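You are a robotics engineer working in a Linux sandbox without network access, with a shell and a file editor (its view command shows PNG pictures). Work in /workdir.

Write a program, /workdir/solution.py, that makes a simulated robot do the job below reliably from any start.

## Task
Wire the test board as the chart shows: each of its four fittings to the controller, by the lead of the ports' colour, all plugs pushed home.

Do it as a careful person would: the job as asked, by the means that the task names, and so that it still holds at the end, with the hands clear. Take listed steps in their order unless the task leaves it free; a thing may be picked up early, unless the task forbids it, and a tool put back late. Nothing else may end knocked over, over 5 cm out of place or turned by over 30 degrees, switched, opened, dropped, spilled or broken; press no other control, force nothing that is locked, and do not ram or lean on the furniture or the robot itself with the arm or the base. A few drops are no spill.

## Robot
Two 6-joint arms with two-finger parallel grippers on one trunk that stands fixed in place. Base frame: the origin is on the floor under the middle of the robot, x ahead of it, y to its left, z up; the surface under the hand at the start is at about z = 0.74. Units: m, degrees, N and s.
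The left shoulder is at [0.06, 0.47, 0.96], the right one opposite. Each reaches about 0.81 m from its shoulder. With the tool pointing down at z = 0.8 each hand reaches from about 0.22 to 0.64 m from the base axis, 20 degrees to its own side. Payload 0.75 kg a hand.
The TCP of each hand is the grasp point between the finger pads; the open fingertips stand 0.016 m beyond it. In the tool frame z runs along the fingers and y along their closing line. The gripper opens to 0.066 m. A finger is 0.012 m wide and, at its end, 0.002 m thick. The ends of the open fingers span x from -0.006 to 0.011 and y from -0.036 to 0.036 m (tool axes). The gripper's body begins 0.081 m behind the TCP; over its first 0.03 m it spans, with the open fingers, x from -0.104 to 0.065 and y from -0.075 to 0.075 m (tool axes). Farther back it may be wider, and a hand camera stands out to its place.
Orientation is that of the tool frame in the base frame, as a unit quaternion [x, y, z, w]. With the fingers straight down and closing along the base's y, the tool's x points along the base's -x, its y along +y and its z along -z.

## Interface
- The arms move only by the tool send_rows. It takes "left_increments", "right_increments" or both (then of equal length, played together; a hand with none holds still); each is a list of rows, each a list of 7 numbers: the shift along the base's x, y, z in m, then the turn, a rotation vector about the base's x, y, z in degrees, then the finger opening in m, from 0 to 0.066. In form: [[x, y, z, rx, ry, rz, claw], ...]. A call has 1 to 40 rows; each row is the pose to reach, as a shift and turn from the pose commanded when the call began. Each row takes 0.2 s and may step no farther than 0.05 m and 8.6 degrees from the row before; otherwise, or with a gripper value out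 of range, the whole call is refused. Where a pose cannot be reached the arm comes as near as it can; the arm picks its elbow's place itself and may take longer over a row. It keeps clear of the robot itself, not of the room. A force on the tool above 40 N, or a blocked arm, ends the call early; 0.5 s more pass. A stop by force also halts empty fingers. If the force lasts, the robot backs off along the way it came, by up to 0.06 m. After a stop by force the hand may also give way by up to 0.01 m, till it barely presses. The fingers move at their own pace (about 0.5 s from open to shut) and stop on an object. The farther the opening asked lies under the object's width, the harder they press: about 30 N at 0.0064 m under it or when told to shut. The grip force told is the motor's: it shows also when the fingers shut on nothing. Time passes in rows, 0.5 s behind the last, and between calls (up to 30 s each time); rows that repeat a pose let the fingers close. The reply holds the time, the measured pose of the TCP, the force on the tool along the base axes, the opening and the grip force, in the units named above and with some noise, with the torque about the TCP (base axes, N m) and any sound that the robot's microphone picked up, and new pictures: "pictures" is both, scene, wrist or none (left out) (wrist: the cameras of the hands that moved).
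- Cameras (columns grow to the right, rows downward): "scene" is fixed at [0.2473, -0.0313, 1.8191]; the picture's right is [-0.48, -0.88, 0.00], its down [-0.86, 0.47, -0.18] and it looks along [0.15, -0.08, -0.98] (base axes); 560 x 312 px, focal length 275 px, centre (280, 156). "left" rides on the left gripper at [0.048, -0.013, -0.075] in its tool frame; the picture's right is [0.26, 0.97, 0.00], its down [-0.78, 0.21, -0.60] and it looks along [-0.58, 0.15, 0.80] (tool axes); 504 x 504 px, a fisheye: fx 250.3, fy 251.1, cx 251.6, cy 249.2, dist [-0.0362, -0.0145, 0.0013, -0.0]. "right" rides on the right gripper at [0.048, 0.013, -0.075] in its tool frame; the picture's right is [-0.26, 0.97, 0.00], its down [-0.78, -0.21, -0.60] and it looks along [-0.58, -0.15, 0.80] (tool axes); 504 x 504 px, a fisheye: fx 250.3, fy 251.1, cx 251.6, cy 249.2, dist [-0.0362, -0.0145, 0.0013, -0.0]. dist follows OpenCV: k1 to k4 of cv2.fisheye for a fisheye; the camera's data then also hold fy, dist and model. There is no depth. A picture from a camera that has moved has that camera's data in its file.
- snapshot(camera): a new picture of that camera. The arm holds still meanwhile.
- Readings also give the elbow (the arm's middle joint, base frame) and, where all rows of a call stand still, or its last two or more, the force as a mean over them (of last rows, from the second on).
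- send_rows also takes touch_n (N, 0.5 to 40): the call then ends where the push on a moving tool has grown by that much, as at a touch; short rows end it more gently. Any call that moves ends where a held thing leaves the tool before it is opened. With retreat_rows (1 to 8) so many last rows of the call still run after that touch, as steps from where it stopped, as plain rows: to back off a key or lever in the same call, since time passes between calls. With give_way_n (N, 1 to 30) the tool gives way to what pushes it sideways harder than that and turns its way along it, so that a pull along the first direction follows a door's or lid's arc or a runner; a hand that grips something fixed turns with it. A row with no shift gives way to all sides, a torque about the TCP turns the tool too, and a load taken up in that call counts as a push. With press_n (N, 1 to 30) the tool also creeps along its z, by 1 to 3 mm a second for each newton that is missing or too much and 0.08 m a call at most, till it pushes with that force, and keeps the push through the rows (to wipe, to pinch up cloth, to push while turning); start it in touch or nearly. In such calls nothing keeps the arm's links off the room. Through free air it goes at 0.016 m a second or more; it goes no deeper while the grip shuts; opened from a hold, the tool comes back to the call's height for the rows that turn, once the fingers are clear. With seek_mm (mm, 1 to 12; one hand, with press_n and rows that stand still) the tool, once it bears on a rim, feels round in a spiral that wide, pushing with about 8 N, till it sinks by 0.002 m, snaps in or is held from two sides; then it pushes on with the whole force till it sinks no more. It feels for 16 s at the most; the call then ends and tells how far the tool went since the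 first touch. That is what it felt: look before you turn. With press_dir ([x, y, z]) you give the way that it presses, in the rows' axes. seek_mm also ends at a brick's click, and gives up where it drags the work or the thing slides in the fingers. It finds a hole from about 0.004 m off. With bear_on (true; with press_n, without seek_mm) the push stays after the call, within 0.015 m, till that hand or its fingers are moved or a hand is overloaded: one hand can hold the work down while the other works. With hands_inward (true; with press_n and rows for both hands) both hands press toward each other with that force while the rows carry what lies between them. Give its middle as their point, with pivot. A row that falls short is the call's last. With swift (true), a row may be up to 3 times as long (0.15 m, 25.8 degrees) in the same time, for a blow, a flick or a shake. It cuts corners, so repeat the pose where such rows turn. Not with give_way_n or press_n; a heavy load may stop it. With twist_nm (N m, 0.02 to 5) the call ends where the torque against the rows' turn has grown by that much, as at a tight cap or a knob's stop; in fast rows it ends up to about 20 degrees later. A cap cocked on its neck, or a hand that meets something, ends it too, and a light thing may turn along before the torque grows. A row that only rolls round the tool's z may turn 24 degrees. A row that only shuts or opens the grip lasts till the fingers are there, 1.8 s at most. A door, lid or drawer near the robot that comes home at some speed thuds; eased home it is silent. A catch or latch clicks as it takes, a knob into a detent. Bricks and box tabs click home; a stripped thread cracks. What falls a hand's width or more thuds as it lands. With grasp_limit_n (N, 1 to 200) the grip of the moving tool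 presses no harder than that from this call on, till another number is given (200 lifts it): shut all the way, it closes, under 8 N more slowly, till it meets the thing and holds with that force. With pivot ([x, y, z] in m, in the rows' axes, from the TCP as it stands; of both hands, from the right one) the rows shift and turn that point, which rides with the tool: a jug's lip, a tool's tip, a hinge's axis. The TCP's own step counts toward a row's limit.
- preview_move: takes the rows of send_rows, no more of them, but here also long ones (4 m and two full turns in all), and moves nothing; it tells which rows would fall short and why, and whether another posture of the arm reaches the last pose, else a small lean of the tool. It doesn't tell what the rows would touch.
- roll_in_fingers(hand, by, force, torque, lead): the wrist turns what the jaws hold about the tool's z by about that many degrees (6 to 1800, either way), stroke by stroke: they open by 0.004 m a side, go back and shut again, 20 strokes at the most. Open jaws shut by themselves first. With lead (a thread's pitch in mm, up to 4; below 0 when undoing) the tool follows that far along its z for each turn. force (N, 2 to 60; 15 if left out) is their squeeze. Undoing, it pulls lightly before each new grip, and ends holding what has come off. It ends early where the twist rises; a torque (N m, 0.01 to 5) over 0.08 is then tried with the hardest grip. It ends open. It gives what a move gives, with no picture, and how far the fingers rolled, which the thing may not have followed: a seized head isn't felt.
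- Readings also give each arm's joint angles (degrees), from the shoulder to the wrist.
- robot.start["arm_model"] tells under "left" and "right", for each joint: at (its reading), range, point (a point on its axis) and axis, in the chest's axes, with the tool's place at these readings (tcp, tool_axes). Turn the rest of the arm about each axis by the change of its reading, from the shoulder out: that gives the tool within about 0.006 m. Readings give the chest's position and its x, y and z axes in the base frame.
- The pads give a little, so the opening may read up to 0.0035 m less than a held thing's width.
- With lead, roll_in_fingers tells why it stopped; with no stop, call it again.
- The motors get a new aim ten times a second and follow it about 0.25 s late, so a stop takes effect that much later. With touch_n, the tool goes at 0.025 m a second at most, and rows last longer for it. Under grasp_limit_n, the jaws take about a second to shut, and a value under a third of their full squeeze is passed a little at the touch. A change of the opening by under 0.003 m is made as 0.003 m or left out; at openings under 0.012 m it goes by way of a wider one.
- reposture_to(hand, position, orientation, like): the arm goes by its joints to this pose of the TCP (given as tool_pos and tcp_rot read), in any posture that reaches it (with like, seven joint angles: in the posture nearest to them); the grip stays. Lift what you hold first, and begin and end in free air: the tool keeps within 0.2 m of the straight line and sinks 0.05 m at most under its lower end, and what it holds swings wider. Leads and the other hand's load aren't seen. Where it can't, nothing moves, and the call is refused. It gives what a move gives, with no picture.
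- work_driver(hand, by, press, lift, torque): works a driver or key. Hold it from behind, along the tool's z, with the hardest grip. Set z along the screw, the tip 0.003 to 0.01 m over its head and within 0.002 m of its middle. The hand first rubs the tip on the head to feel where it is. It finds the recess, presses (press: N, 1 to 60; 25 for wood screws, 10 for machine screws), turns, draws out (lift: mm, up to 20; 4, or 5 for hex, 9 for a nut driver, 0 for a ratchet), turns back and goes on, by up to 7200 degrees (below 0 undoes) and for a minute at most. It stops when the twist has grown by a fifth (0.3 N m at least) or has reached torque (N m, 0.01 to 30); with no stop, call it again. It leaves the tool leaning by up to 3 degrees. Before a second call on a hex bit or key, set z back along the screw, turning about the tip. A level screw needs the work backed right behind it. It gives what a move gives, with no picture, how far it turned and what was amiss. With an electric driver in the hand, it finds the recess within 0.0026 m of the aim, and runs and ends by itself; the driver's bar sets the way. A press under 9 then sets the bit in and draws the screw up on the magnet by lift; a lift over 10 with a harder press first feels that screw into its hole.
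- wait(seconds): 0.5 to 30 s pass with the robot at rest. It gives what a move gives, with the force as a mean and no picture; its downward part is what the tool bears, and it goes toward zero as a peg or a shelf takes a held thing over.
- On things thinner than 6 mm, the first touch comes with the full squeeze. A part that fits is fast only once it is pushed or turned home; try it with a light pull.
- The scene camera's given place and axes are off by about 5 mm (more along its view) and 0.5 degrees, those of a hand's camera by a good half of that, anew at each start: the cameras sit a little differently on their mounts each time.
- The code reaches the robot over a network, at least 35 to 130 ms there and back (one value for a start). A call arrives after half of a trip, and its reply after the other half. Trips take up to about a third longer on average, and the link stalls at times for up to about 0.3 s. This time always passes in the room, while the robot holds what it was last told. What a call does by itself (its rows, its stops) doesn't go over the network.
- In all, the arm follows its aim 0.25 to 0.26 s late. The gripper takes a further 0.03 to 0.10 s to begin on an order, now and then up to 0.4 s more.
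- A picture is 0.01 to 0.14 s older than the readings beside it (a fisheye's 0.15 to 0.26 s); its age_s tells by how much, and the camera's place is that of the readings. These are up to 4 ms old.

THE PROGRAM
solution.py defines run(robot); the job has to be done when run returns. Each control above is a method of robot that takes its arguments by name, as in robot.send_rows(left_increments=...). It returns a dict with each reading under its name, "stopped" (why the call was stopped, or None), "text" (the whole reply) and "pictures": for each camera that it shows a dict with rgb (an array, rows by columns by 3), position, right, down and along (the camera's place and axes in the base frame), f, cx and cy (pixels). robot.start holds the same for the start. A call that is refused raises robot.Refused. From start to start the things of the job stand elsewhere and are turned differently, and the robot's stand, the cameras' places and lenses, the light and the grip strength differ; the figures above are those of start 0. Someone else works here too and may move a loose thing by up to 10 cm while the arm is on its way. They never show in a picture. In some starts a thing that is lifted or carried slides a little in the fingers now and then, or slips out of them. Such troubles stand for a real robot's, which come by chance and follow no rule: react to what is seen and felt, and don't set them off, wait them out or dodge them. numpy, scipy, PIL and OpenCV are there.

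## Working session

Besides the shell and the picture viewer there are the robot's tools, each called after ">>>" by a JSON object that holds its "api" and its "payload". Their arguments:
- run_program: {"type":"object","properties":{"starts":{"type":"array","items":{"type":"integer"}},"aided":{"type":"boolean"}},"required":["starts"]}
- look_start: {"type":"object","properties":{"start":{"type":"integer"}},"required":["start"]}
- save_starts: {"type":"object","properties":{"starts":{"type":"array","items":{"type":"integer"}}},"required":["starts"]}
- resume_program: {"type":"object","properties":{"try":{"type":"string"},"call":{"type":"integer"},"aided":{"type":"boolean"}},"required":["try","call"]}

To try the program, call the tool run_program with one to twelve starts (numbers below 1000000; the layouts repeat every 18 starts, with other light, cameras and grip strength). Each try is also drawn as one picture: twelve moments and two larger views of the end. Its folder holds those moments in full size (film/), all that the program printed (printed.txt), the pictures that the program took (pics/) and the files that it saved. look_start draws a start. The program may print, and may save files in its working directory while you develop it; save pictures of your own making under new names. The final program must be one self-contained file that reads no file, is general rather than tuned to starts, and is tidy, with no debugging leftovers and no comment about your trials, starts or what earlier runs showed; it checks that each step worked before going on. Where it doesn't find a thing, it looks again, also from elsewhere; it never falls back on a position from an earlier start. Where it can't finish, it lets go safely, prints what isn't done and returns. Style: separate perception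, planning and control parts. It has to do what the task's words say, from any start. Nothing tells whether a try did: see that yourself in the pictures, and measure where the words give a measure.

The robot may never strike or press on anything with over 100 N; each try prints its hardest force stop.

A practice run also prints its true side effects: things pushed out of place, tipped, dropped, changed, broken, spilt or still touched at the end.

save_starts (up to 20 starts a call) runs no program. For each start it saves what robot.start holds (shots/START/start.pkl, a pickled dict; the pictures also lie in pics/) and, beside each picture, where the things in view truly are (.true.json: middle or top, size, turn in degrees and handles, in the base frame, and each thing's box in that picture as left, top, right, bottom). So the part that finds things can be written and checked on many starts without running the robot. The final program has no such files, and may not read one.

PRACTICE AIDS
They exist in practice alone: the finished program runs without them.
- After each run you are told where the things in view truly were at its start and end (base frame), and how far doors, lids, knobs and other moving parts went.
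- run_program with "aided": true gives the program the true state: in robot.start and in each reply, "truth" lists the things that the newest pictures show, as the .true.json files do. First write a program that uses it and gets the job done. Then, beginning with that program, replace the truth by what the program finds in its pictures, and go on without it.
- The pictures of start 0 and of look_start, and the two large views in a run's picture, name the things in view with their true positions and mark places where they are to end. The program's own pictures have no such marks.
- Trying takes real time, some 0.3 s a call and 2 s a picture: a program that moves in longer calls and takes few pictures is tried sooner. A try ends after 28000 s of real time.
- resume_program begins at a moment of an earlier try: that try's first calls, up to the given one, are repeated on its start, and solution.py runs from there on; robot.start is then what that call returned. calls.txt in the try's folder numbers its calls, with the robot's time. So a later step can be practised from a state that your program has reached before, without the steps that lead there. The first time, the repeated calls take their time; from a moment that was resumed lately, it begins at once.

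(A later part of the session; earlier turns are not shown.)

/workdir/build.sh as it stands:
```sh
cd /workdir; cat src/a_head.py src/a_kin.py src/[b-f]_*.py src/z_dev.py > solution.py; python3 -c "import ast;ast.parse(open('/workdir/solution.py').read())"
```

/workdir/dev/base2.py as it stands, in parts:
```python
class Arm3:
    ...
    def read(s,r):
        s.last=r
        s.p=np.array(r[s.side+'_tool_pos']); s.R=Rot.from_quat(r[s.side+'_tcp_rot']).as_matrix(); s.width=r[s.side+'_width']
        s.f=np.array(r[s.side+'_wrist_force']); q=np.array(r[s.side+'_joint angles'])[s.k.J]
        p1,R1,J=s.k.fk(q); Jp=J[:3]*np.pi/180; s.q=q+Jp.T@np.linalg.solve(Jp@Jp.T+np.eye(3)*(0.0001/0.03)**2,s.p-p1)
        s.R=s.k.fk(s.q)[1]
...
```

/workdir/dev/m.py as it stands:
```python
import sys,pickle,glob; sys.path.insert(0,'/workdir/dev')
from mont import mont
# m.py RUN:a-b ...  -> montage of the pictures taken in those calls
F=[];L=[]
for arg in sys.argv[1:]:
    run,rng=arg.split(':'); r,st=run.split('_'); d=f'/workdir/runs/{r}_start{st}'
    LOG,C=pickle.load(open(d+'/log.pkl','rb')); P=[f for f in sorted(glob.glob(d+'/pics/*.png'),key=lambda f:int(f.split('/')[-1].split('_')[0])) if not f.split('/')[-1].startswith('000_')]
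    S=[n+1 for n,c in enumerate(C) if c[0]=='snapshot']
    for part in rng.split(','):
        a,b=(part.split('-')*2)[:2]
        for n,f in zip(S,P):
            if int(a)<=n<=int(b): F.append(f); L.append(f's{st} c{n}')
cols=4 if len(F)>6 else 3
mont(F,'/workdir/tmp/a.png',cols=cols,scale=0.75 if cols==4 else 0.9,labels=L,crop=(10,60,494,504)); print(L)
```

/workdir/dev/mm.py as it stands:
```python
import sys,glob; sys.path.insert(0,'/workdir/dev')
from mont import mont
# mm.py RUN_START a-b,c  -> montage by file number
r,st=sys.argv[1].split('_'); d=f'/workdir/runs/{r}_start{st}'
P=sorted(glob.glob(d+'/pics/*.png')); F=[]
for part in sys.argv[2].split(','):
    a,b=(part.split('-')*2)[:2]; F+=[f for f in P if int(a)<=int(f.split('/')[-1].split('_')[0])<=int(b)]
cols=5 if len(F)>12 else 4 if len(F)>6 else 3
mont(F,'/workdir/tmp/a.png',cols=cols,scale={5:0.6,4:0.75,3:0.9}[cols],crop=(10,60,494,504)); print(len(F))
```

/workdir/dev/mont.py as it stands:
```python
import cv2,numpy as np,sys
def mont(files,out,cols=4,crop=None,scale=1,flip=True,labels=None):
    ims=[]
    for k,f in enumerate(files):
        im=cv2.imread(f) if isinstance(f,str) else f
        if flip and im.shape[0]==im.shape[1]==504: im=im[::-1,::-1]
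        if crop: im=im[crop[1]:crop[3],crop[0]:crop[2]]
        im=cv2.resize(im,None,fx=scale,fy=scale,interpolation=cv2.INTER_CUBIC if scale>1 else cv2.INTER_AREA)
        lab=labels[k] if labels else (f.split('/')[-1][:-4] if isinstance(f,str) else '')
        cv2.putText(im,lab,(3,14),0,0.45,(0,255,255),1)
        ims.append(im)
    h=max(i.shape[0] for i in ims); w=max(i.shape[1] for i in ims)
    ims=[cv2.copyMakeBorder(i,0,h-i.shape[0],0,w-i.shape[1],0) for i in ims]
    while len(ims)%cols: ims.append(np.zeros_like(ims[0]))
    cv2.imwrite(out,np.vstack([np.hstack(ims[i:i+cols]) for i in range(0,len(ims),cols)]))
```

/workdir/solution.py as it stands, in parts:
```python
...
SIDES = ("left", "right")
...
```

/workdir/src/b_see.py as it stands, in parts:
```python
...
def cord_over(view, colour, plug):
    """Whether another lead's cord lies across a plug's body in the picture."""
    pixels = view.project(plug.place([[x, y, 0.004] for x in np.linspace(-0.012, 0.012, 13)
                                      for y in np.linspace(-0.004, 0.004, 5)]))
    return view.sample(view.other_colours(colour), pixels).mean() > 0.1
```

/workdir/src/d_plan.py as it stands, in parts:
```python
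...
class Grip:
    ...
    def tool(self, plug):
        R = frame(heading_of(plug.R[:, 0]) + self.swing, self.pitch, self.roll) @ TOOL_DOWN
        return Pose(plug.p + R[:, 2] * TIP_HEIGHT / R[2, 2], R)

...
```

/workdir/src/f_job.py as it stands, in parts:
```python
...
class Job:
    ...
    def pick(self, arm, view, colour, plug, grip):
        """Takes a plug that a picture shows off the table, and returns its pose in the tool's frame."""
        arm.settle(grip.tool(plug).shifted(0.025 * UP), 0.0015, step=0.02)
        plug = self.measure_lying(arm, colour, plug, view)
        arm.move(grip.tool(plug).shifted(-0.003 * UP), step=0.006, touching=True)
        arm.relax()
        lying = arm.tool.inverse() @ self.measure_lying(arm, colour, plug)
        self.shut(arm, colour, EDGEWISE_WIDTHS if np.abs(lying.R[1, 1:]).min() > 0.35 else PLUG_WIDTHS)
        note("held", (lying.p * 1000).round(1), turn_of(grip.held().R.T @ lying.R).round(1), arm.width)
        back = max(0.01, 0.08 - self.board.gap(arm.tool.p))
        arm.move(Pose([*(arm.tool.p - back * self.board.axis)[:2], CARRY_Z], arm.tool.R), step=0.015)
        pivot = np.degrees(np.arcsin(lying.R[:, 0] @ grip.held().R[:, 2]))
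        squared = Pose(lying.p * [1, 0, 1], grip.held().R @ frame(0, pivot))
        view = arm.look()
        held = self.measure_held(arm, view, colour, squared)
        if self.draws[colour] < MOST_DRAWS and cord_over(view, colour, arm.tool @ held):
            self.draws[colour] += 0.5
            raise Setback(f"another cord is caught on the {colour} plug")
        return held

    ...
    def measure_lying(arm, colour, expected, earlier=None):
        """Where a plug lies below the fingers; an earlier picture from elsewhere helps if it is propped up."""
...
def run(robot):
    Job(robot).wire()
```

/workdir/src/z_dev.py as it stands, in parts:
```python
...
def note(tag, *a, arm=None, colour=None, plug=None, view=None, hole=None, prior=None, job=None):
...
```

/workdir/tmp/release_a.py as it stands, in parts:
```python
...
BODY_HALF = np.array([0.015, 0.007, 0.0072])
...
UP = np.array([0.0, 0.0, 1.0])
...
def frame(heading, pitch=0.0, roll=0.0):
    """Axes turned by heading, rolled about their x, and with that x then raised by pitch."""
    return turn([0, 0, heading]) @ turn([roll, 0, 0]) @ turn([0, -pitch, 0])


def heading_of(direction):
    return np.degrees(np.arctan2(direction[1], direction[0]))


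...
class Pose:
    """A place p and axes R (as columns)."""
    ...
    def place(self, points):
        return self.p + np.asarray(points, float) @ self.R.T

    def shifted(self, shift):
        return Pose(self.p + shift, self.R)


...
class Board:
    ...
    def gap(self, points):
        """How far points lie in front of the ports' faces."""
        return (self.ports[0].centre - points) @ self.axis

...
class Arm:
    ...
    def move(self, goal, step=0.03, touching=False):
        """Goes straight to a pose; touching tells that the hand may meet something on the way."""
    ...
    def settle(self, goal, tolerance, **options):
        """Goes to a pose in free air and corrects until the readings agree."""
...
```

View /workdir/tmp/a.png

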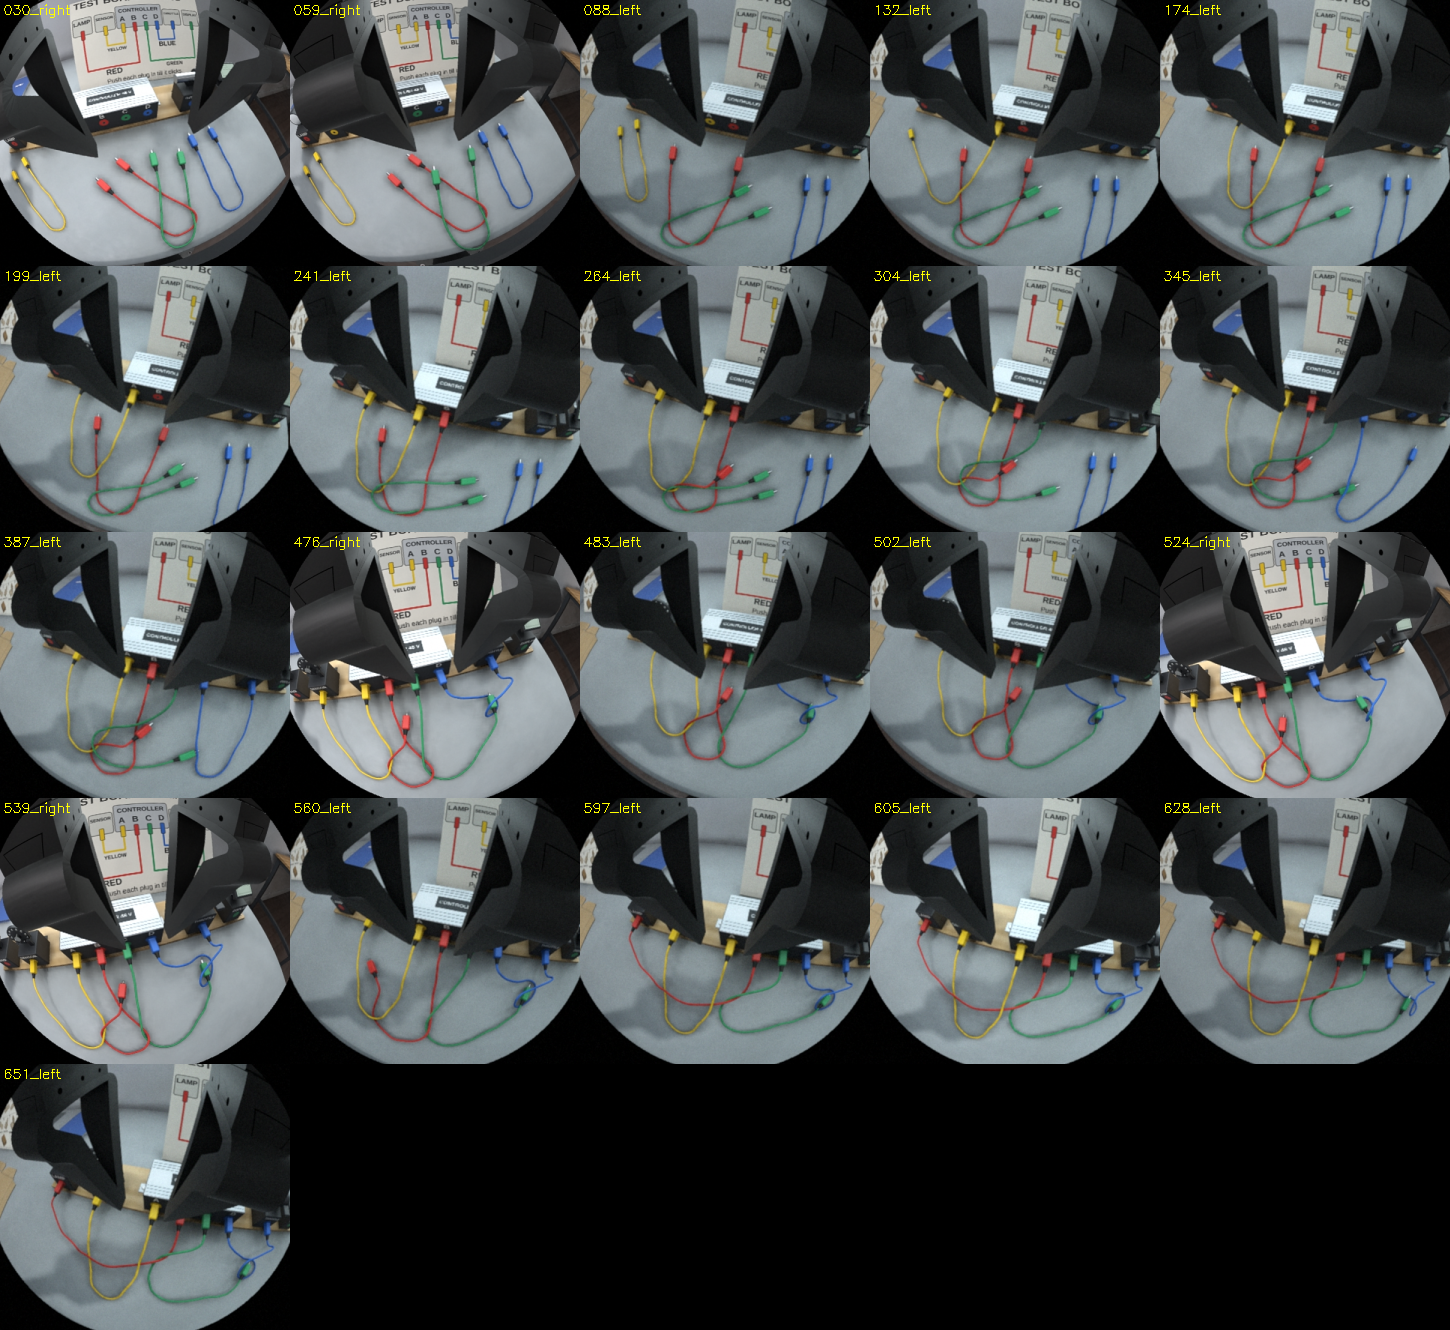

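```bash
cd /workdir && python3 dev/mm.py 040_314 388-470
```

```text
7
```

View /workdir/tmp/a.png

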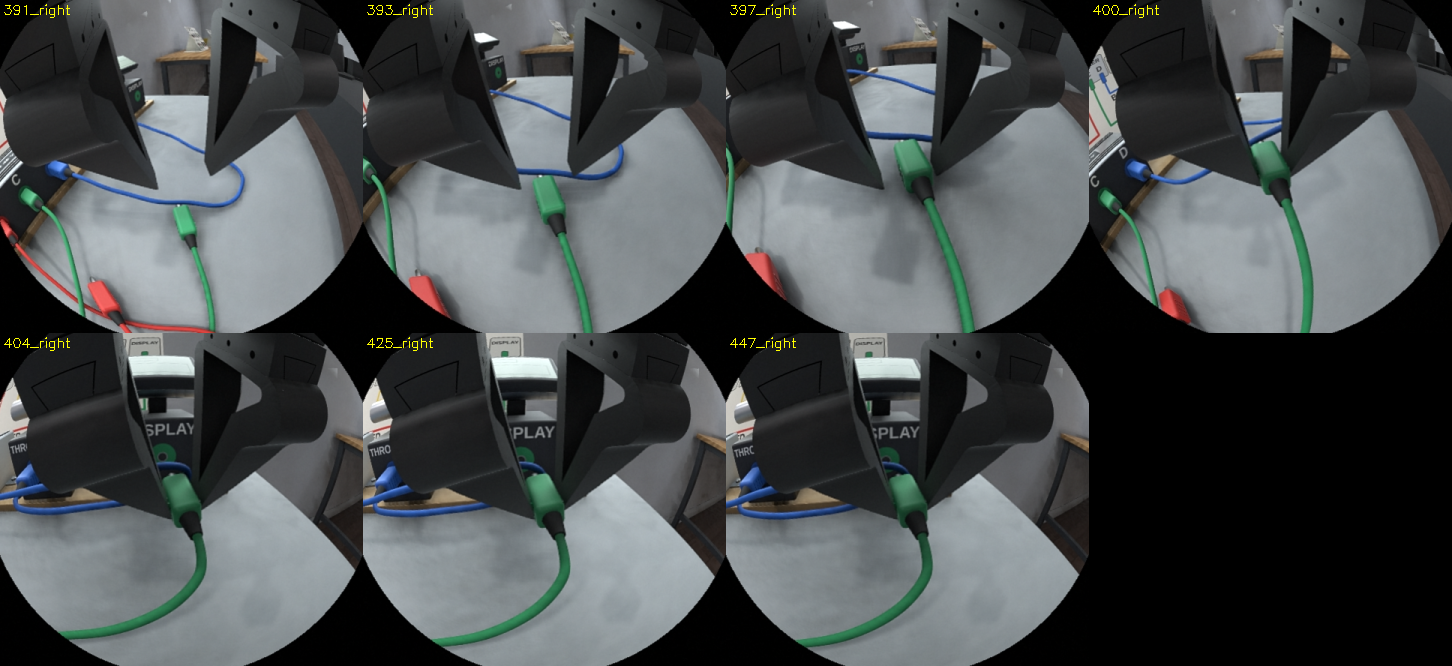

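```bash
cd /workdir && cat > dev/ov.py <<'E'
import glob,json,sys,subprocess
# ov.py RUN_START [every]: montage of pictures in which the camera is above 0.88
r,st=sys.argv[1].split('_'); out=[]
for f in sorted(glob.glob(f'/workdir/runs/{r}_start{st}/pics/*.json')):
    if 'true' in f: continue
    j=json.load(open(f)); p=j.get('position'); n=int(f.split('/')[-1].split('_')[0])
    if p and p[2]>float(sys.argv[2]) and 'scene' not in f and int(sys.argv[3])<=n<=int(sys.argv[4]): out.append(str(n))
subprocess.run(['python3','/workdir/dev/mm.py',sys.argv[1],','.join(out)])
E
python3 dev/ov.py 040_309 0.91 25 470; cp tmp/a.png tmp/b.png; python3 dev/ov.py 040_312 0.91 25 420
```

```text
23
25
```

View /workdir/tmp/b.png

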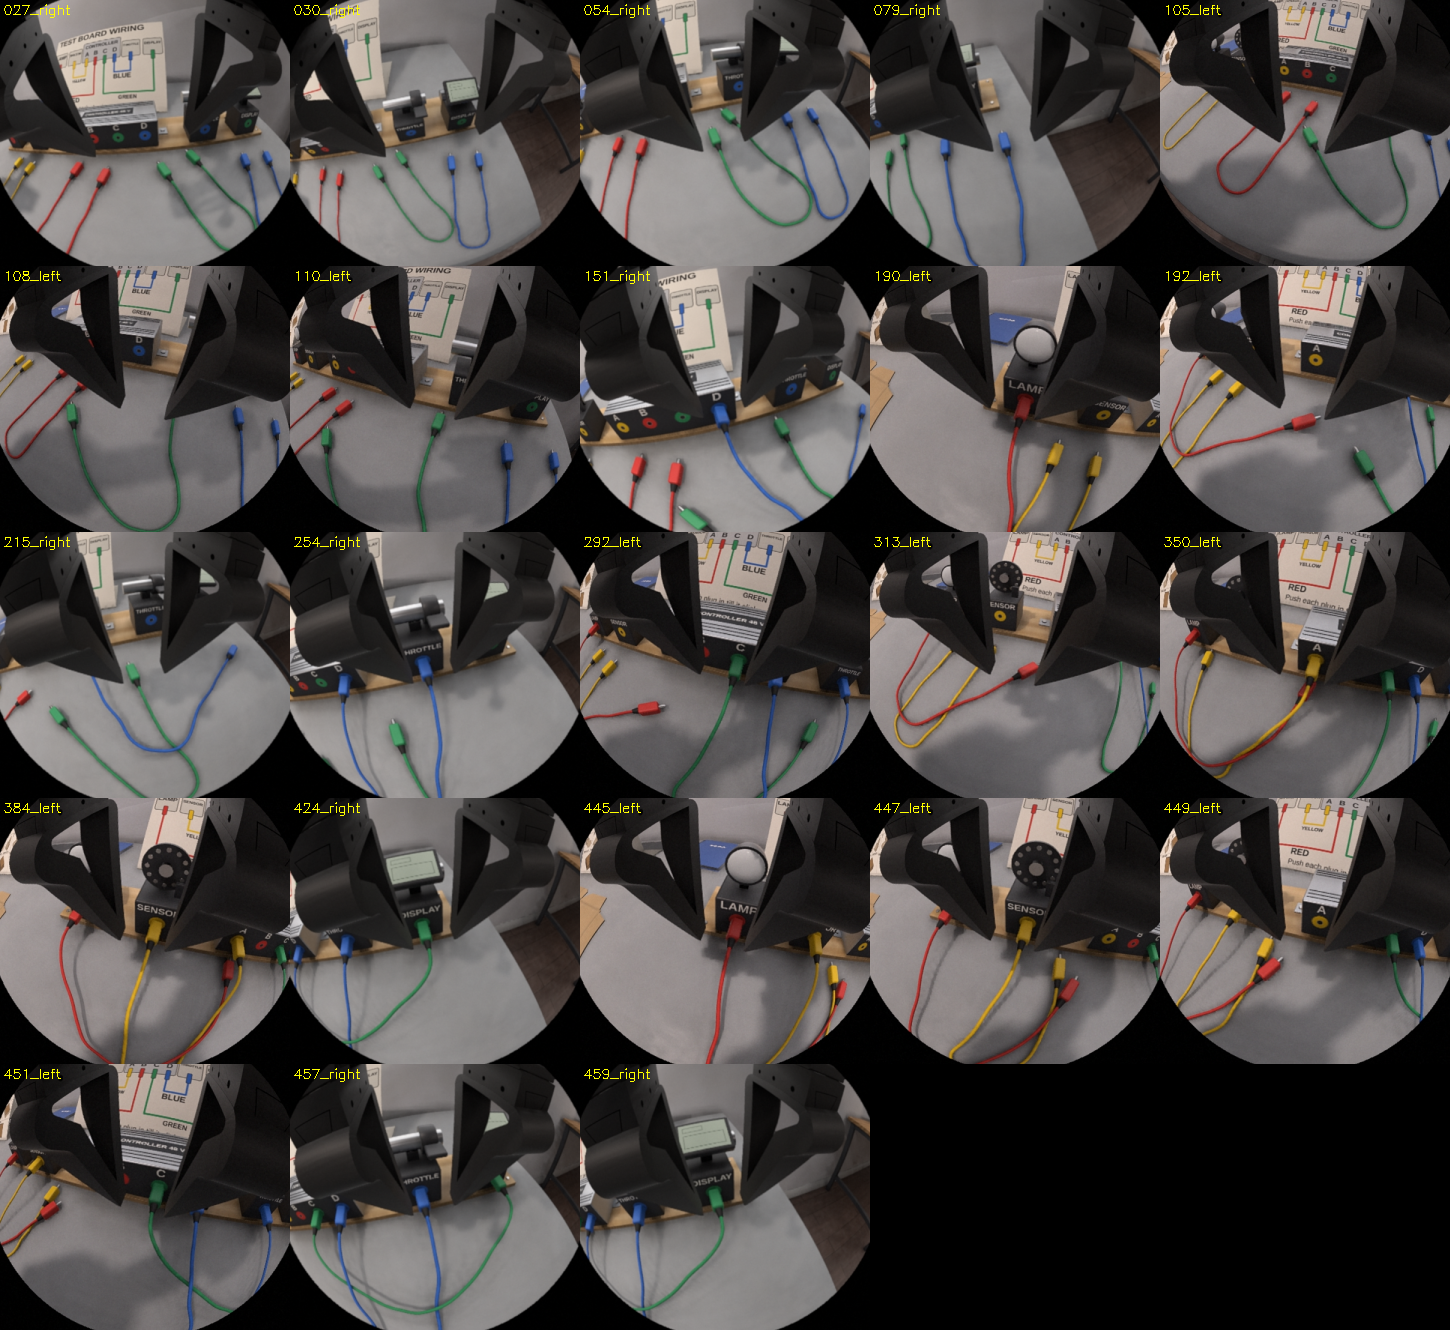

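View /workdir/tmp/a.png

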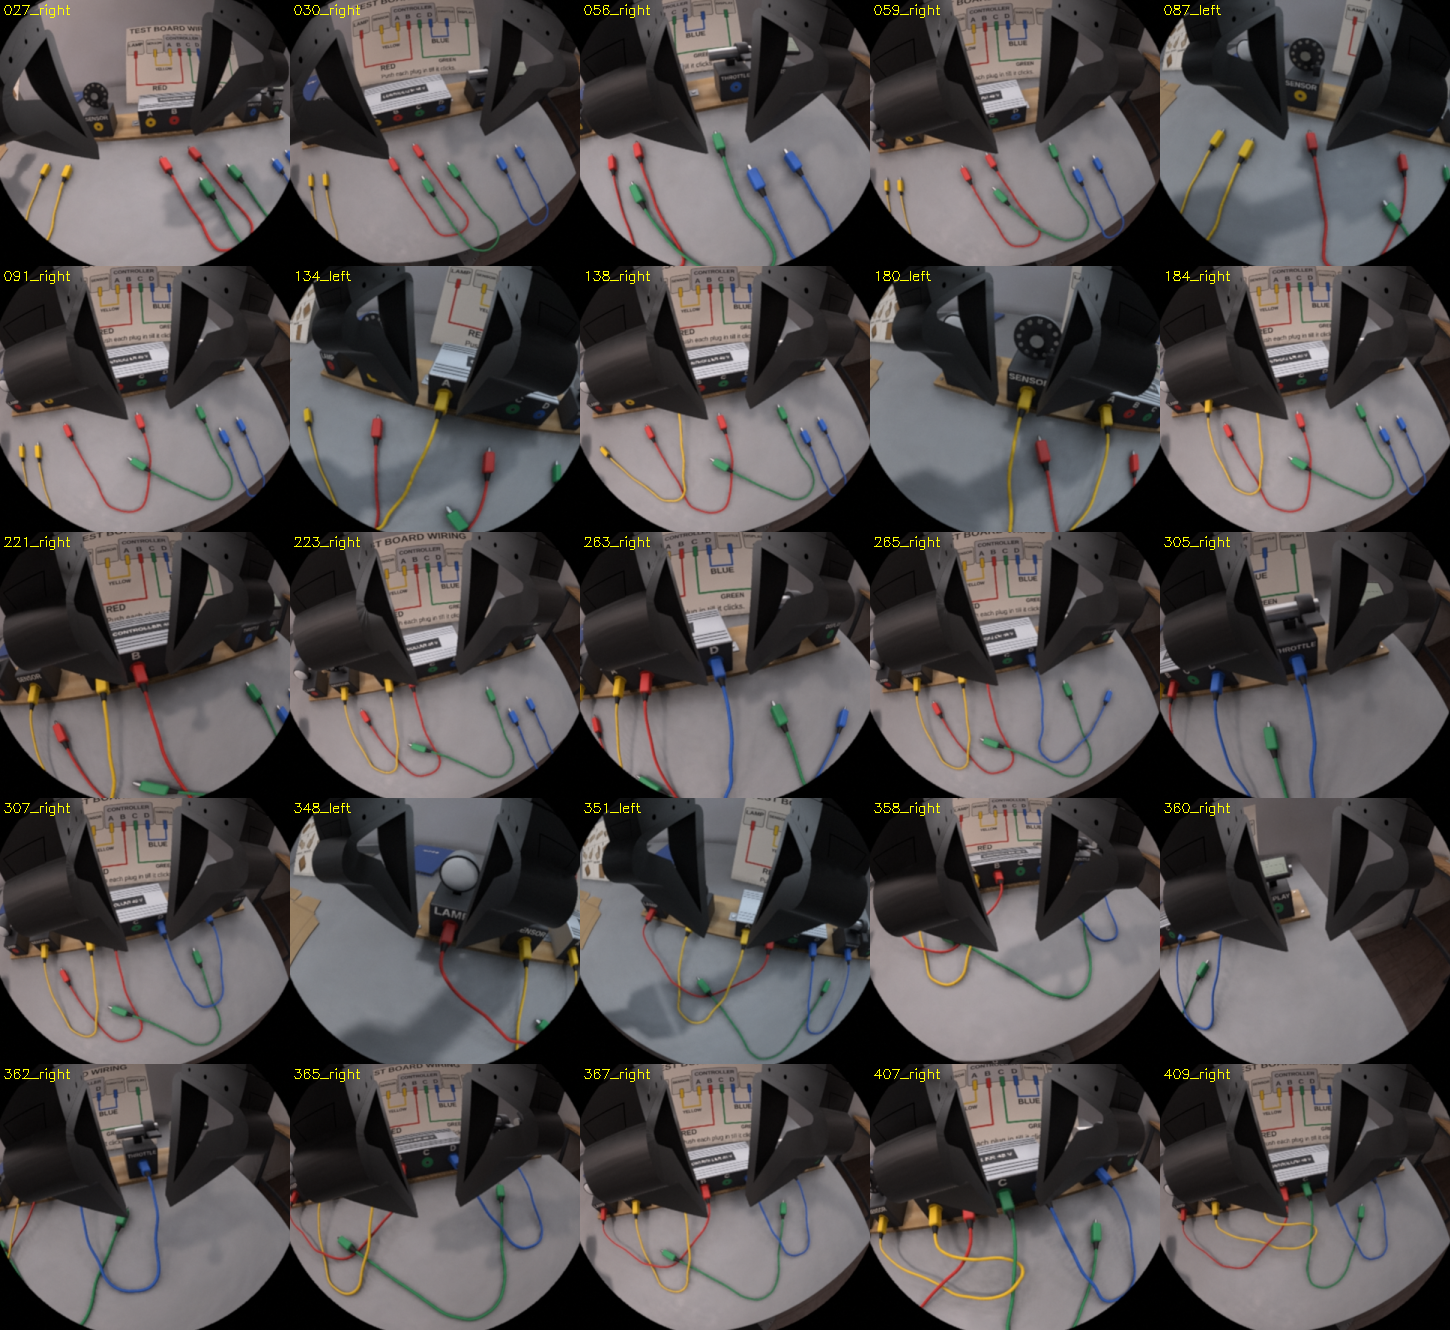

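```bash
cd /workdir && python3 - <<'E'
p='src/f_job.py'; s=open(p).read()
s=s.replace('''        arm.settle(grip.tool(plug).shifted(0.025 * UP), 0.0015, step=0.02)
        plug = self.measure_lying(arm, colour, plug, view)
''','''        pin_covered = cord_over(view, colour, Pose(plug.place([BODY_HALF[0], 0, 0]), plug.R))
        arm.settle(grip.tool(plug).shifted(0.025 * UP), 0.0015, step=0.02)
        plug = self.measure_lying(arm, colour, plug, view)
''')
s=s.replace('''        back = max(0.01, 0.08 - self.board.gap(arm.tool.p))
''','''        if pin_covered:
            arm.move(arm.tool.shifted(0.003 * UP - 0.02 * frame(heading_of(plug.R[:, 0]))[:, 0]), 0.008, touching=True)
            note("SLIDE", colour)
        back = max(0.01, 0.08 - self.board.gap(arm.tool.p))
''')
open(p,'w').write(s)
E
sh build.sh; cat runs/040_start314/pics/387_left.json | head -c 900; echo; cat runs/040_start314/pics/391_right.json | head -c 300; grep -n snapshot runs/040_start314/calls.txt | awk '{print NR, $0}' | sed -n '68,84p'; ls runs/040_start314/pics/*.png | grep -v "/000_" | awk '{print NR, $0}' | grep "387\|391"
```

```text
{"position": [0.3529, 0.0073, 1.0392], "right": [-0.2557, 0.9665, -0.0217], "down": [0.8034, 0.2249, 0.5513], "along": [0.5377, 0.1235, -0.834], "f": 250.3, "cx": 251.6, "cy": 249.2, "fy": 251.1, "dist": [-0.0362, -0.0145, 0.0013, -0.0], "model": "fisheye", "age_s": 0.236}
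{"position": [0.3111, 0.0198, 0.8841], "right": [0.9741, 0.1981, 0.1089], "down": [0.0221, -0.5629, 0.8262], "along": [0.2249, -0.8024, -0.5528], "f": 250.3, "cx": 251.6, "cy": 249.2, "fy": 251.1, "dist": [-0.0362, -0.0145, 0.0013, -0.0], "model": "fisheye", "age_s": 0.168}68 274:274 412.4 s snapshot
69 277:277 416.2 s snapshot
70 280:280 420.2 s snapshot
71 300:300 445.3 s snapshot
72 303:303 456.4 s snapshot
73 307:307 464.9 s snapshot
74 310:310 467.9 s snapshot
75 313:313 471.4 s snapshot
76 316:316 475.1 s snapshot
77 319:319 479.1 s snapshot
78 340:340 504.9 s snapshot
79 343:343 515.4 s snapshot
80 347:347 524.8 s snapshot
81 349:349 526.9 s snapshot
82 352:352 530.5 s snapshot
83 355:355 534.2 s snapshot
84 359:359 541.0 s snapshot
79 runs/040_start314/pics/387_left.png
80 runs/040_start314/pics/391_right.png
```

>>> {"api": "resume_program", "payload": {"try": "040_start314", "call": 343, "aided": true}}

```text
start 314: the program crashed; ended at 515 s after 0 calls; force stops 0; side effects: none; picture: runs/041_start314/film.png
truly, at the start (base frame, m): red lead middle [0.292, -0.03, 0.744]; red plug middle [0.366, 0.063, 0.747], turned -55.0 degrees; red plug middle [0.402, 0.014, 0.747], turned -54.0 degrees; yellow lead middle [0.342, 0.233, 0.743]; yellow plug middle [0.413, 0.329, 0.747], turned -51.0 degrees; yellow plug middle [0.45, 0.282, 0.747], turned -51.0 degrees; blue lead middle [0.296, -0.182, 0.743]; blue plug middle [0.412, -0.208, 0.747], turned -88.0 degrees; blue plug middle [0.41, -0.148, 0.747], turned -88.0 degrees; green lead middle [0.275, -0.058, 0.746]; green plug middle [0.381, -0.105, 0.747], turned -98.0 degrees; green plug middle [0.395, -0.049, 0.747], turned -95.0 degrees; wiring chart middle [0.74, -0.113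, 0.873], turned -92.0 degrees
truly, at the end (base frame, m): red lead middle [0.335, 0.054, 0.752]; red plug middle [0.372, 0.025, 0.752], turned -125.0 degrees; red plug middle [0.479, 0.035, 0.779], turned -90.0 degrees; yellow lead middle [0.368, 0.134, 0.761]; yellow plug middle [0.479, 0.2, 0.779], turned -89.0 degrees; yellow plug middle [0.479, 0.085, 0.779], turned -90.0 degrees; blue lead middle [0.368, -0.121, 0.759]; blue plug middle [0.479, -0.18, 0.779], turned -90.0 degrees; blue plug middle [0.479, -0.065, 0.778], turned -90.0 degrees; green lead middle [0.347, 0.039, 0.755]; green plug middle [0.339, -0.064, 0.747], turned -150.0 degrees; green plug middle [0.479, -0.015, 0.779], turned -90.0 degrees; wiring chart middle [0.74, -0.113, 0.873], turned -92.0 degrees
truly, parts that move: brown box lid flap turns from 90 (shut) to 0 (open) degrees: 0 at the start, 0 to 0 on the way, 0 at the end; brown box lid turns from 90 (shut) to 0 (open) degrees: 0 at the start, 0 to 0 on the way, 0 at the end; brown box right lid wing turns from 90 (shut) to 0 (open) degrees: 0 at the start, 0 to 0 on the way, 0 at the end; brown box left lid wing turns from 90 (shut) to 0 (open) degrees: 0 at the start, 0 to 0 on the way, 0 at the end
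Traceback (most recent call last):
  File "solution.py", line 1873, in run
    _run(_Spy(robot))
    ~~~~^^^^^^^^^^^^^
  File "solution.py", line 1836, in run
    Job(robot).wire()
    ~~~^^^^^^^
  File "solution.py", line 1331, in __init__
    self.arms = {side: Arm(robot, side) for side in SIDES}
                       ~~~^^^^^^^^^^^^^
  File "solution.py", line 1189, in __init__
    self.model = ArmModel(robot.start, side)
                 ~~~~~~~~^^^^^^^^^^^^^^^^^^^
  File "solution.py", line 622, in __init__
    picture = start["pictures"][side]
              ~~~~~~~~~~~~~~~~~^^^^^^
KeyError: 'right'
```

```bash
cd /workdir && cat > dev/fresh.py <<'E'
_r2 = run
def run(robot):
    for s in SIDES: robot.start.setdefault('pictures', {})[s] = robot.snapshot(camera=s)['pictures'][s]
    global MOST_SURVEYS
    MOST_SURVEYS = 1
    _r2(robot)
E
sh build.sh; cat dev/fresh.py >> solution.py
```

```text
(no output)
```

>>> {"api": "resume_program", "payload": {"try": "040_start314", "call": 343, "aided": true}}

```text
start 314: the program ran to its end; ended at 1249 s after 543 calls; force stops 0; side effects: none; picture: runs/042_start314/film.png
truly, at the start (base frame, m): red lead middle [0.292, -0.03, 0.744]; red plug middle [0.366, 0.063, 0.747], turned -55.0 degrees; red plug middle [0.402, 0.014, 0.747], turned -54.0 degrees; yellow lead middle [0.342, 0.233, 0.743]; yellow plug middle [0.413, 0.329, 0.747], turned -51.0 degrees; yellow plug middle [0.45, 0.282, 0.747], turned -51.0 degrees; blue lead middle [0.296, -0.182, 0.743]; blue plug middle [0.412, -0.208, 0.747], turned -88.0 degrees; blue plug middle [0.41, -0.148, 0.747], turned -88.0 degrees; green lead middle [0.275, -0.058, 0.746]; green plug middle [0.381, -0.105, 0.747], turned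 -98.0 degrees; green plug middle [0.395, -0.049, 0.747], turned -95.0 degrees; wiring chart middle [0.74, -0.113, 0.873], turned -92.0 degrees
truly, at the end (base frame, m): red lead middle [0.424, 0.139, 0.775]; red plug middle [0.479, 0.309, 0.779], turned -89.0 degrees; red plug middle [0.479, 0.034, 0.779], turned -88.0 degrees; yellow lead middle [0.368, 0.136, 0.76]; yellow plug middle [0.479, 0.2, 0.779], turned -90.0 degrees; yellow plug middle [0.479, 0.085, 0.779], turned -90.0 degrees; blue lead middle [0.368, -0.123, 0.758]; blue plug middle [0.479, -0.18, 0.779], turned -90.0 degrees; blue plug middle [0.479, -0.065, 0.778], turned -90.0 degrees; green lead middle [0.411, -0.129, 0.77]; green plug middle [0.479, -0.289, 0.779], turned -92.0 degrees; green plug middle [0.479, -0.013, 0.779], turned -95.0 degrees; brown box lid flap middle [0.375, 0.583, 0.741], turned to 0.0 degrees (shut 90.0, open 0.0); brown box right lid wing middle [0.264, 0.681, 0.741], turned to 0.0 degrees (shut 90.0, open 0.0); brown box lid middle [0.375, 0.684, 0.741], turned to 0.0 degrees (shut 90.0, open 0.0); brown box left lid wing middle [0.486, 0.681, 0.741], turned to 0.0 degrees (shut 90.0, open 0.0)
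truly, parts that move: brown box lid flap turns from 90 (shut) to 0 (open) degrees: 0 at the start, 0 to 0 on the way, 0 at the end; brown box lid turns from 90 (shut) to 0 (open) degrees: 0 at the start, 0 to 0 on the way, 0 at the end; brown box right lid wing turns from 90 (shut) to 0 (open) degrees: 0 at the start, 0 to 0 on the way, 0 at the end; brown box left lid wing turns from 90 (shut) to 0 (open) degrees: 0 at the start, 0 to 0 on the way, 0 at the end
Not done: the yellow lead is plugged in at 0 of its 2 ends.
Not done: the red lead is plugged in at 1 of its 2 ends.
Not done: the green lead is plugged in at 1 of its 2 ends.
Not done: the blue lead is plugged in at 0 of its 2 ends.
The last setback: the fingers shut to 0.0000 m, which is not the red lead.
```

```bash
cd /workdir && sh build.sh; python3 dev/s.py 042 all
```

```text
042_start314 540 
  44 g327,-60,-60>-287 r20 c0 SLIDE@55(green) +15 g:-2.1 
  83 r364,27,-37>308 l20 c0 TRACKED@87(red 0.353 3.312) MOVED@87(red) h? SS 
  94 r435,-2,28>308 l20 c3 TRACKED@97(red 0.758 35.374) MOVED@97(red) 
  97 r434,-6,-14>308 l25 c1 TRACKED@100(red 1.0 6.202) PROPPED@103(red 1.0 [0.431, -0.001, 0.754]) SETBACK@108(fingers shut to 0.0023 m, which is) h 
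  112 r440,22,-4>308 l25 c1 TRACKED@115(red 0.697 8.319) MOVED@115(red) 
  115 r443,23,11>308 l25 c1 TRACKED@119(red 0.912 0.522) DRAW@119(red 4.7 4.9 0.049 20) PROPPED@121(red 1.0 [0.444, 0.023, 0.752]) SETBACK@126(fingers shut to 0.0000 m, which is) h 
  130 r447,23,14>308 l25 c2 DRAW@133(red 7.9 2.7 0.046 20) CORDW@139(0.002) LAY@140([0.398, 0.133, 0.747] 0.008) h? h? h? SS 
  156 r378,134,84>308 l20 c0 TRACKED@159(red 0.97 11.428) X[ 7.1 -0.6 -1.6]@191 27 X[ 6.1 -0.6 -1. ]@211 27 X[ 5.2  0.2 -2. ]@231 27 LAY@233([0.398, 0.058, 0.747] 0.008) h 
  241 r404,46,-41>308 l25 c1 TRACKED@244(red 0.761 0.947) PROPPED@246(red 0.723 [0.403, 0.057, 0.76]) X[16.3 -1.4  1. ]@274 18 X[22.7 -2.5  5.6]@295 15 X[21.6 -4.5  7.2]@315 12 LAY@317([0.398, 0.146, 0.747] 0.008) h 
  325 r392,147,-10>308 l20 c1 X[ 8.3 -1.1 -2.1]@359 27 X[ 8.1 -0.4 -1.4]@381 27 X[ 9.1 -1.2 -2.2]@402 27 LAY@404([0.398, 0.158, 0.747] 0.008) h 
  412 r396,153,-11>308 l25 c1 X[ 8.1 -1.3 -1.4]@446 27 X[ 7.4 -0.5 -2.5]@467 27 X[ 7.4 -0.2 -1.6]@489 27 LAY@491([0.398, 0.158, 0.747] 0.008) h 
  499 r397,151,-13>309 l20 c1 +15 r:-1.1 r:-1.2 g:-2.2 END@540(8 ) ##  / The last setback: the fingers shut to 0.0000 m, which is not the red lead. / 
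```

```bash
cd /workdir && awk '$1>=156' runs/042_start314/notes.txt | grep "before\|push\|ring\|inhand" | cut -c1-170 | awk 'NR<=14 || NR>=38'; python3 dev/m.py 042_314:168-215,328-340,500-540
```

```text
168 inhand 0.7619 [ 1.2 -2.2 -0.2] [ 0. -0. -0.] true [0.371, 0.135, 0.817] yaw 72.0 tilt 70 est-true [ 2.5 -0.  -2.1]
172 inhand 0.7143 [0.4 0.1 0.2] [ 0. -0.  0.] true [0.433, 0.294, 0.787] yaw -2.0 tilt 93 est-true [-5.4 14.5 -6.7]
172 ring 0.1389 [ 0.  -1.3  0.4] 
177 before [-2.1  0.2  0.1] true [0.462, 0.294, 0.786] yaw -2.0 tilt 92 est-true [-5.8 14.6 -6.8]
191 push [ 7.1 -0.6 -1.6]  27 None true [0.47, 0.293, 0.785] yaw -3.0 tilt 92 est-true [-4.6 14.7 -7.4]
194 inhand 0.6825 [-1.5 -0.2  0.6] [ 0.  -0.1  0. ] true [0.432, 0.294, 0.788] yaw -3.0 tilt 93 est-true [-7.  14.  -6.1]
194 ring 0.1111 [ 0.  -2.1  2. ] 
199 before [-1.7 -0.2  0. ] true [0.463, 0.294, 0.788] yaw -3.0 tilt 93 est-true [-6.5 14.  -7. ]
211 push [ 6.1 -0.6 -1. ]  27 None true [0.47, 0.293, 0.787] yaw -3.0 tilt 93 est-true [-5.7 14.5 -6.8]
214 inhand 0.6508 [-1.2 -0.2  0.4] [ 0.  -0.1  0. ] true [0.433, 0.294, 0.788] yaw -3.0 tilt 94 est-true [-7.4 13.8 -6.3]
214 ring 0.1667 [ 0.2 -0.1 -0.9] 
219 before [-1.5 -0.7 -0.5] true [0.464, 0.294, 0.783] yaw -3.0 tilt 94 est-true [-7.3 13.6 -6.4]
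231 push [ 5.2  0.2 -2. ]  27 None true [0.47, 0.294, 0.782] yaw -3.0 tilt 94 est-true [-6.6 14.5 -6.7]
252 inhand 0.7761 [13.  -1.1 -5.6] [  0.  -14.5  -0.1] true [0.4, 0.043, 0.801] yaw -81.0 tilt 95 est-true [ 9.3  3.7 -0.1]
389 before [-2.4 -0.4 -0.2] true [0.46, 0.302, 0.776] yaw -20.0 tilt 93 est-true [-4.2  5.9  0.7]
402 push [ 9.1 -1.2 -2.2]  27 None true [0.47, 0.301, 0.775] yaw -21.0 tilt 93 est-true [-2.6  6.   0. ]
423 inhand 0.6769 [ 0.4 -2.3  0.1] [ 0. -0. -0.] true [0.389, 0.152, 0.812] yaw -7.0 tilt 90 est-true [-2.3  5.8  1. ]
426 inhand 0.7846 [-0.5 -0.3  0.6] [ 0. -0. -0.] true [0.431, 0.301, 0.779] yaw -18.0 tilt 92 est-true [-5.8  6.3 -0.9]
426 ring 0.0 [ 0.  -2.9  0.3] 
431 before [-1.9  0.3 -0.4] true [0.461, 0.302, 0.779] yaw -12.0 tilt 92 est-true [-4.7  6.5 -0.3]
446 push [ 8.1 -1.3 -1.4]  27 None true [0.47, 0.3, 0.778] yaw -11.0 tilt 92 est-true [-3.7  6.9 -0.2]
449 inhand 0.7846 [-0.8  0.1  0.3] [ 0.  -0.   0.1] true [0.432, 0.302, 0.781] yaw -15.0 tilt 92 est-true [-6.2  6.1 -0.2]
449 ring 0.0 [ 0.  -3.1  0.2] 
454 before [-1.8  0.1  0.2] true [0.462, 0.302, 0.782] yaw -13.0 tilt 92 est-true [-5.5  6.2 -0.7]
467 push [ 7.4 -0.5 -2.5]  27 None true [0.47, 0.301, 0.779] yaw -12.0 tilt 92 est-true [-4.4  6.7 -0.3]
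470 inhand 0.7231 [-0.1 -0.   0.1] [ 0.  -0.   0.1] true [0.433, 0.303, 0.782] yaw -17.0 tilt 93 est-true [-6.   6.5 -0.6]
470 ring 0.0 [ 0.  -3.1  0.6] 
475 before [-2.   0.2 -0.7] true [0.462, 0.302, 0.776] yaw -15.0 tilt 92 est-true [-5.8  6.5  0.2]
489 push [ 7.4 -0.2 -1.6]  27 None true [0.47, 0.301, 0.776] yaw -13.0 tilt 92 est-true [-4.4  6.9 -0.5]
510 inhand 0.6154 [ 0.8 -1.7 -1.2] [ 0. -0.  0.] true [0.388, 0.15, 0.815] yaw 247.0 tilt 90 est-true [ 1.2  7.  -0.8]
513 inhand 0.7846 [-0.1 -0.3  0.5] [ 0. -0. -0.] true [0.436, 0.302, 0.781] yaw -15.0 tilt 92 est-true [-2.9  6.4 -2.5]
513 ring 1.0 [-0.3  5.9 -3.3] 
518 before [-2.7  0.2 -0.5] true [0.466, 0.308, 0.778] yaw -12.0 tilt 92 est-true [-3.1  6.9 -2.6]
527 push [10.9  1.9 -0.4] snap 15 None true [0.479, 0.31, 0.778] yaw -13.0 tilt 92 est-true [-2.4  6.5 -2.5]
['s314 c168', 's314 c172', 's314 c194', 's314 c214', 's314 c328', 's314 c330', 's314 c333', 's314 c336', 's314 c339', 's314 c502', 's314 c504', 's314 c507', 's314 c510', 's314 c513', 's314 c534', 's314 c536', 's314 c539']
```

View /workdir/tmp/a.png

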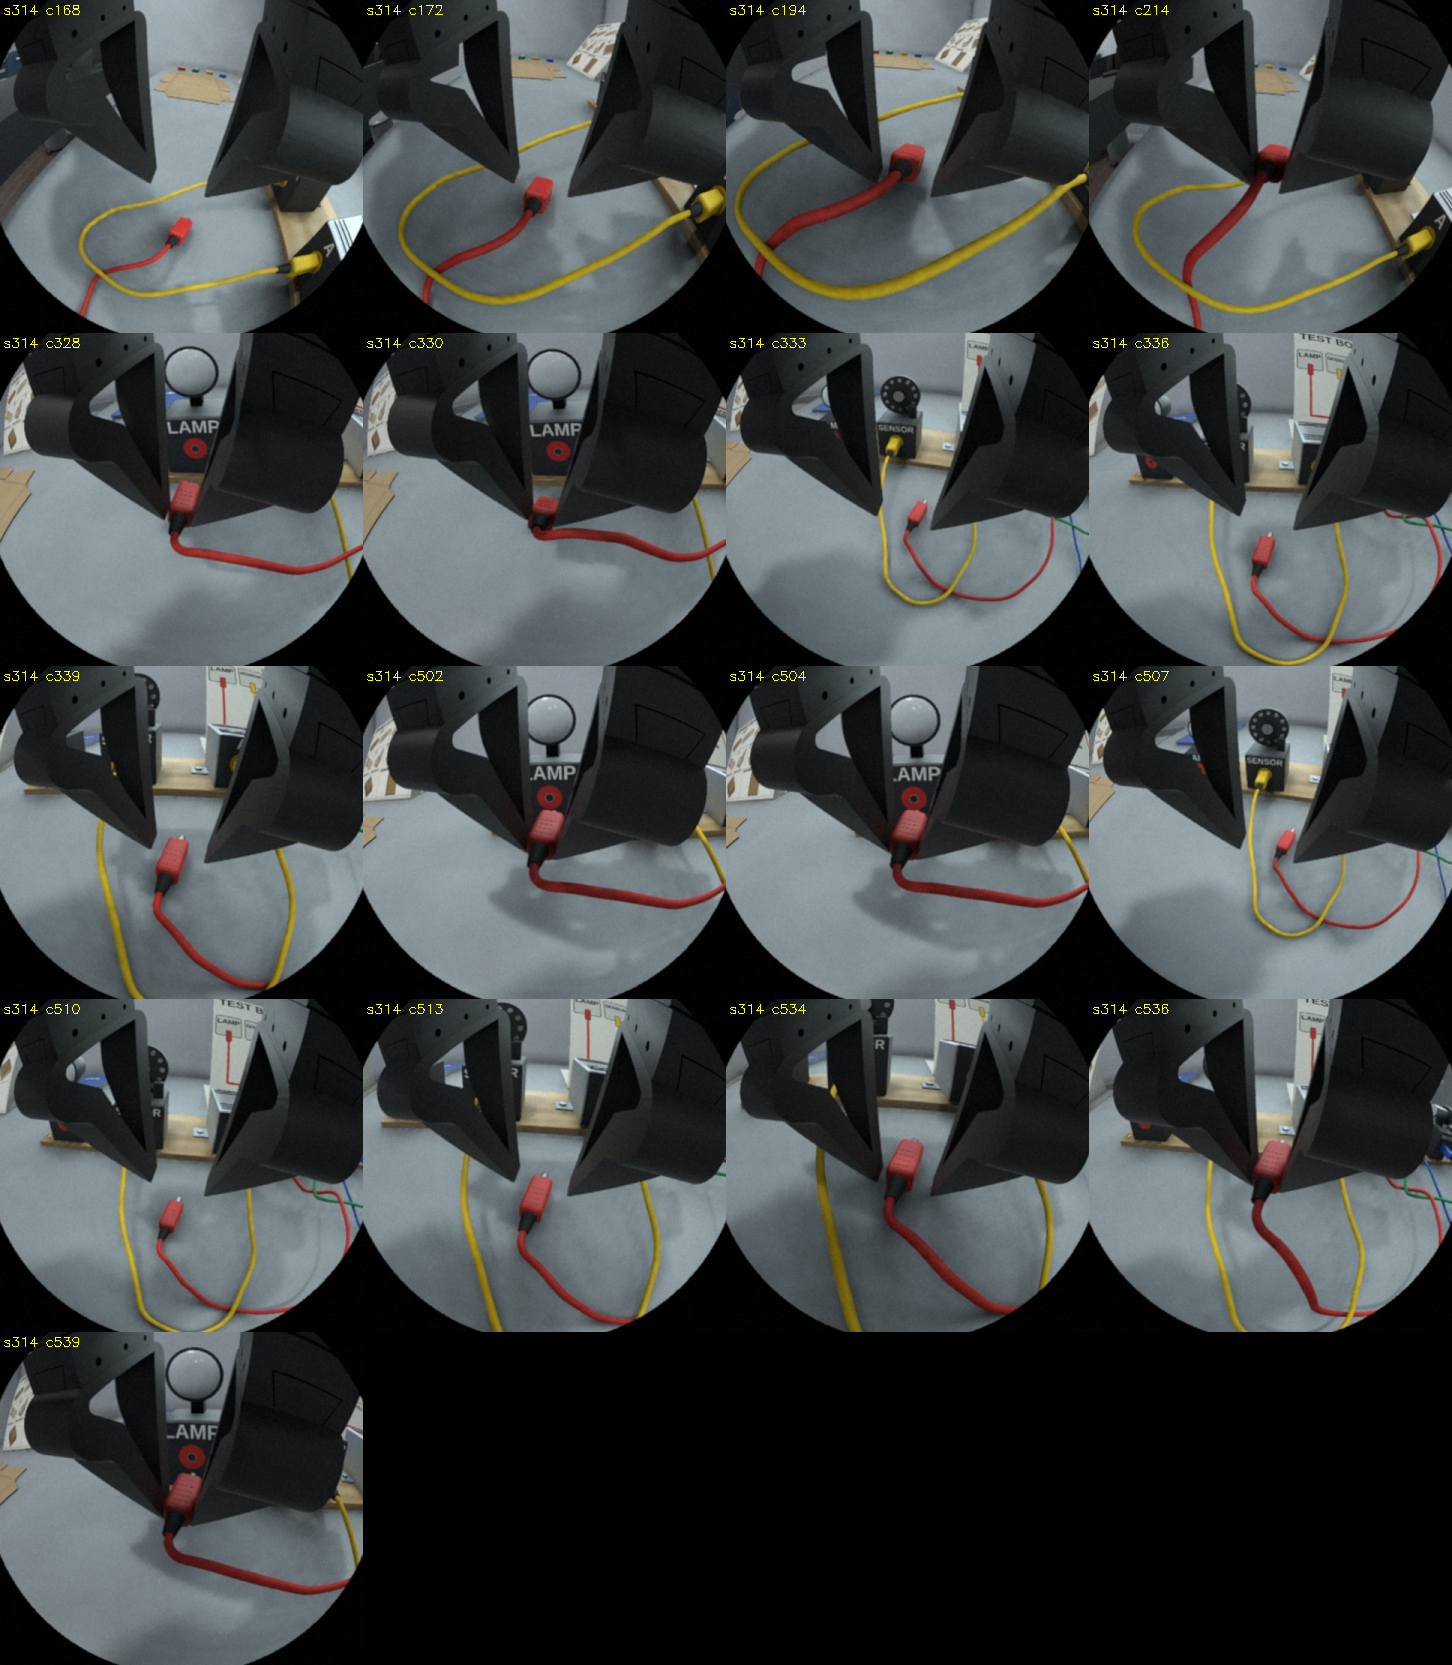

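```bash
cd /workdir && python3 - <<'E'
import pickle,glob,numpy as np
S=[];D=[]
for d in sorted(glob.glob('runs/0[23]*')):
    if int(d.split('/')[-1][:3])<23: continue
    try: LOG,C=pickle.load(open(d+'/log.pkl','rb'))
    except Exception: continue
    for e in LOG:
        if e['tag']=='ring':
            S.append(e['a'][0]); D.append(np.abs(e['a'][1]).max())
            if e['a'][0]<0.45: print(d,e['n'],e['a'])
print(len(S),np.percentile(S,[0,1,5,50]),np.percentile(D,[50,95,99,100]))
E
```

```text
runs/029_start64 83 (np.float64(0.4305555555555556), array([0.8, 0. , 0. ]))
runs/037_start100 307 (np.float64(0.4444444444444444), array([ 0.4, -0.1,  0.5]))
runs/037_start100 555 (0.0, array([0., 0., 0.]))
runs/037_start100 571 (np.float64(0.25), array([-0. , -0.1, -0.6]))
runs/039_start442 286 (np.float64(0.4444444444444444), array([0.3, 0.7, 0.2]))
435 [0.         0.45388889 0.58333333 0.72222222] [0.6 1.4 1.8 1.9]
```

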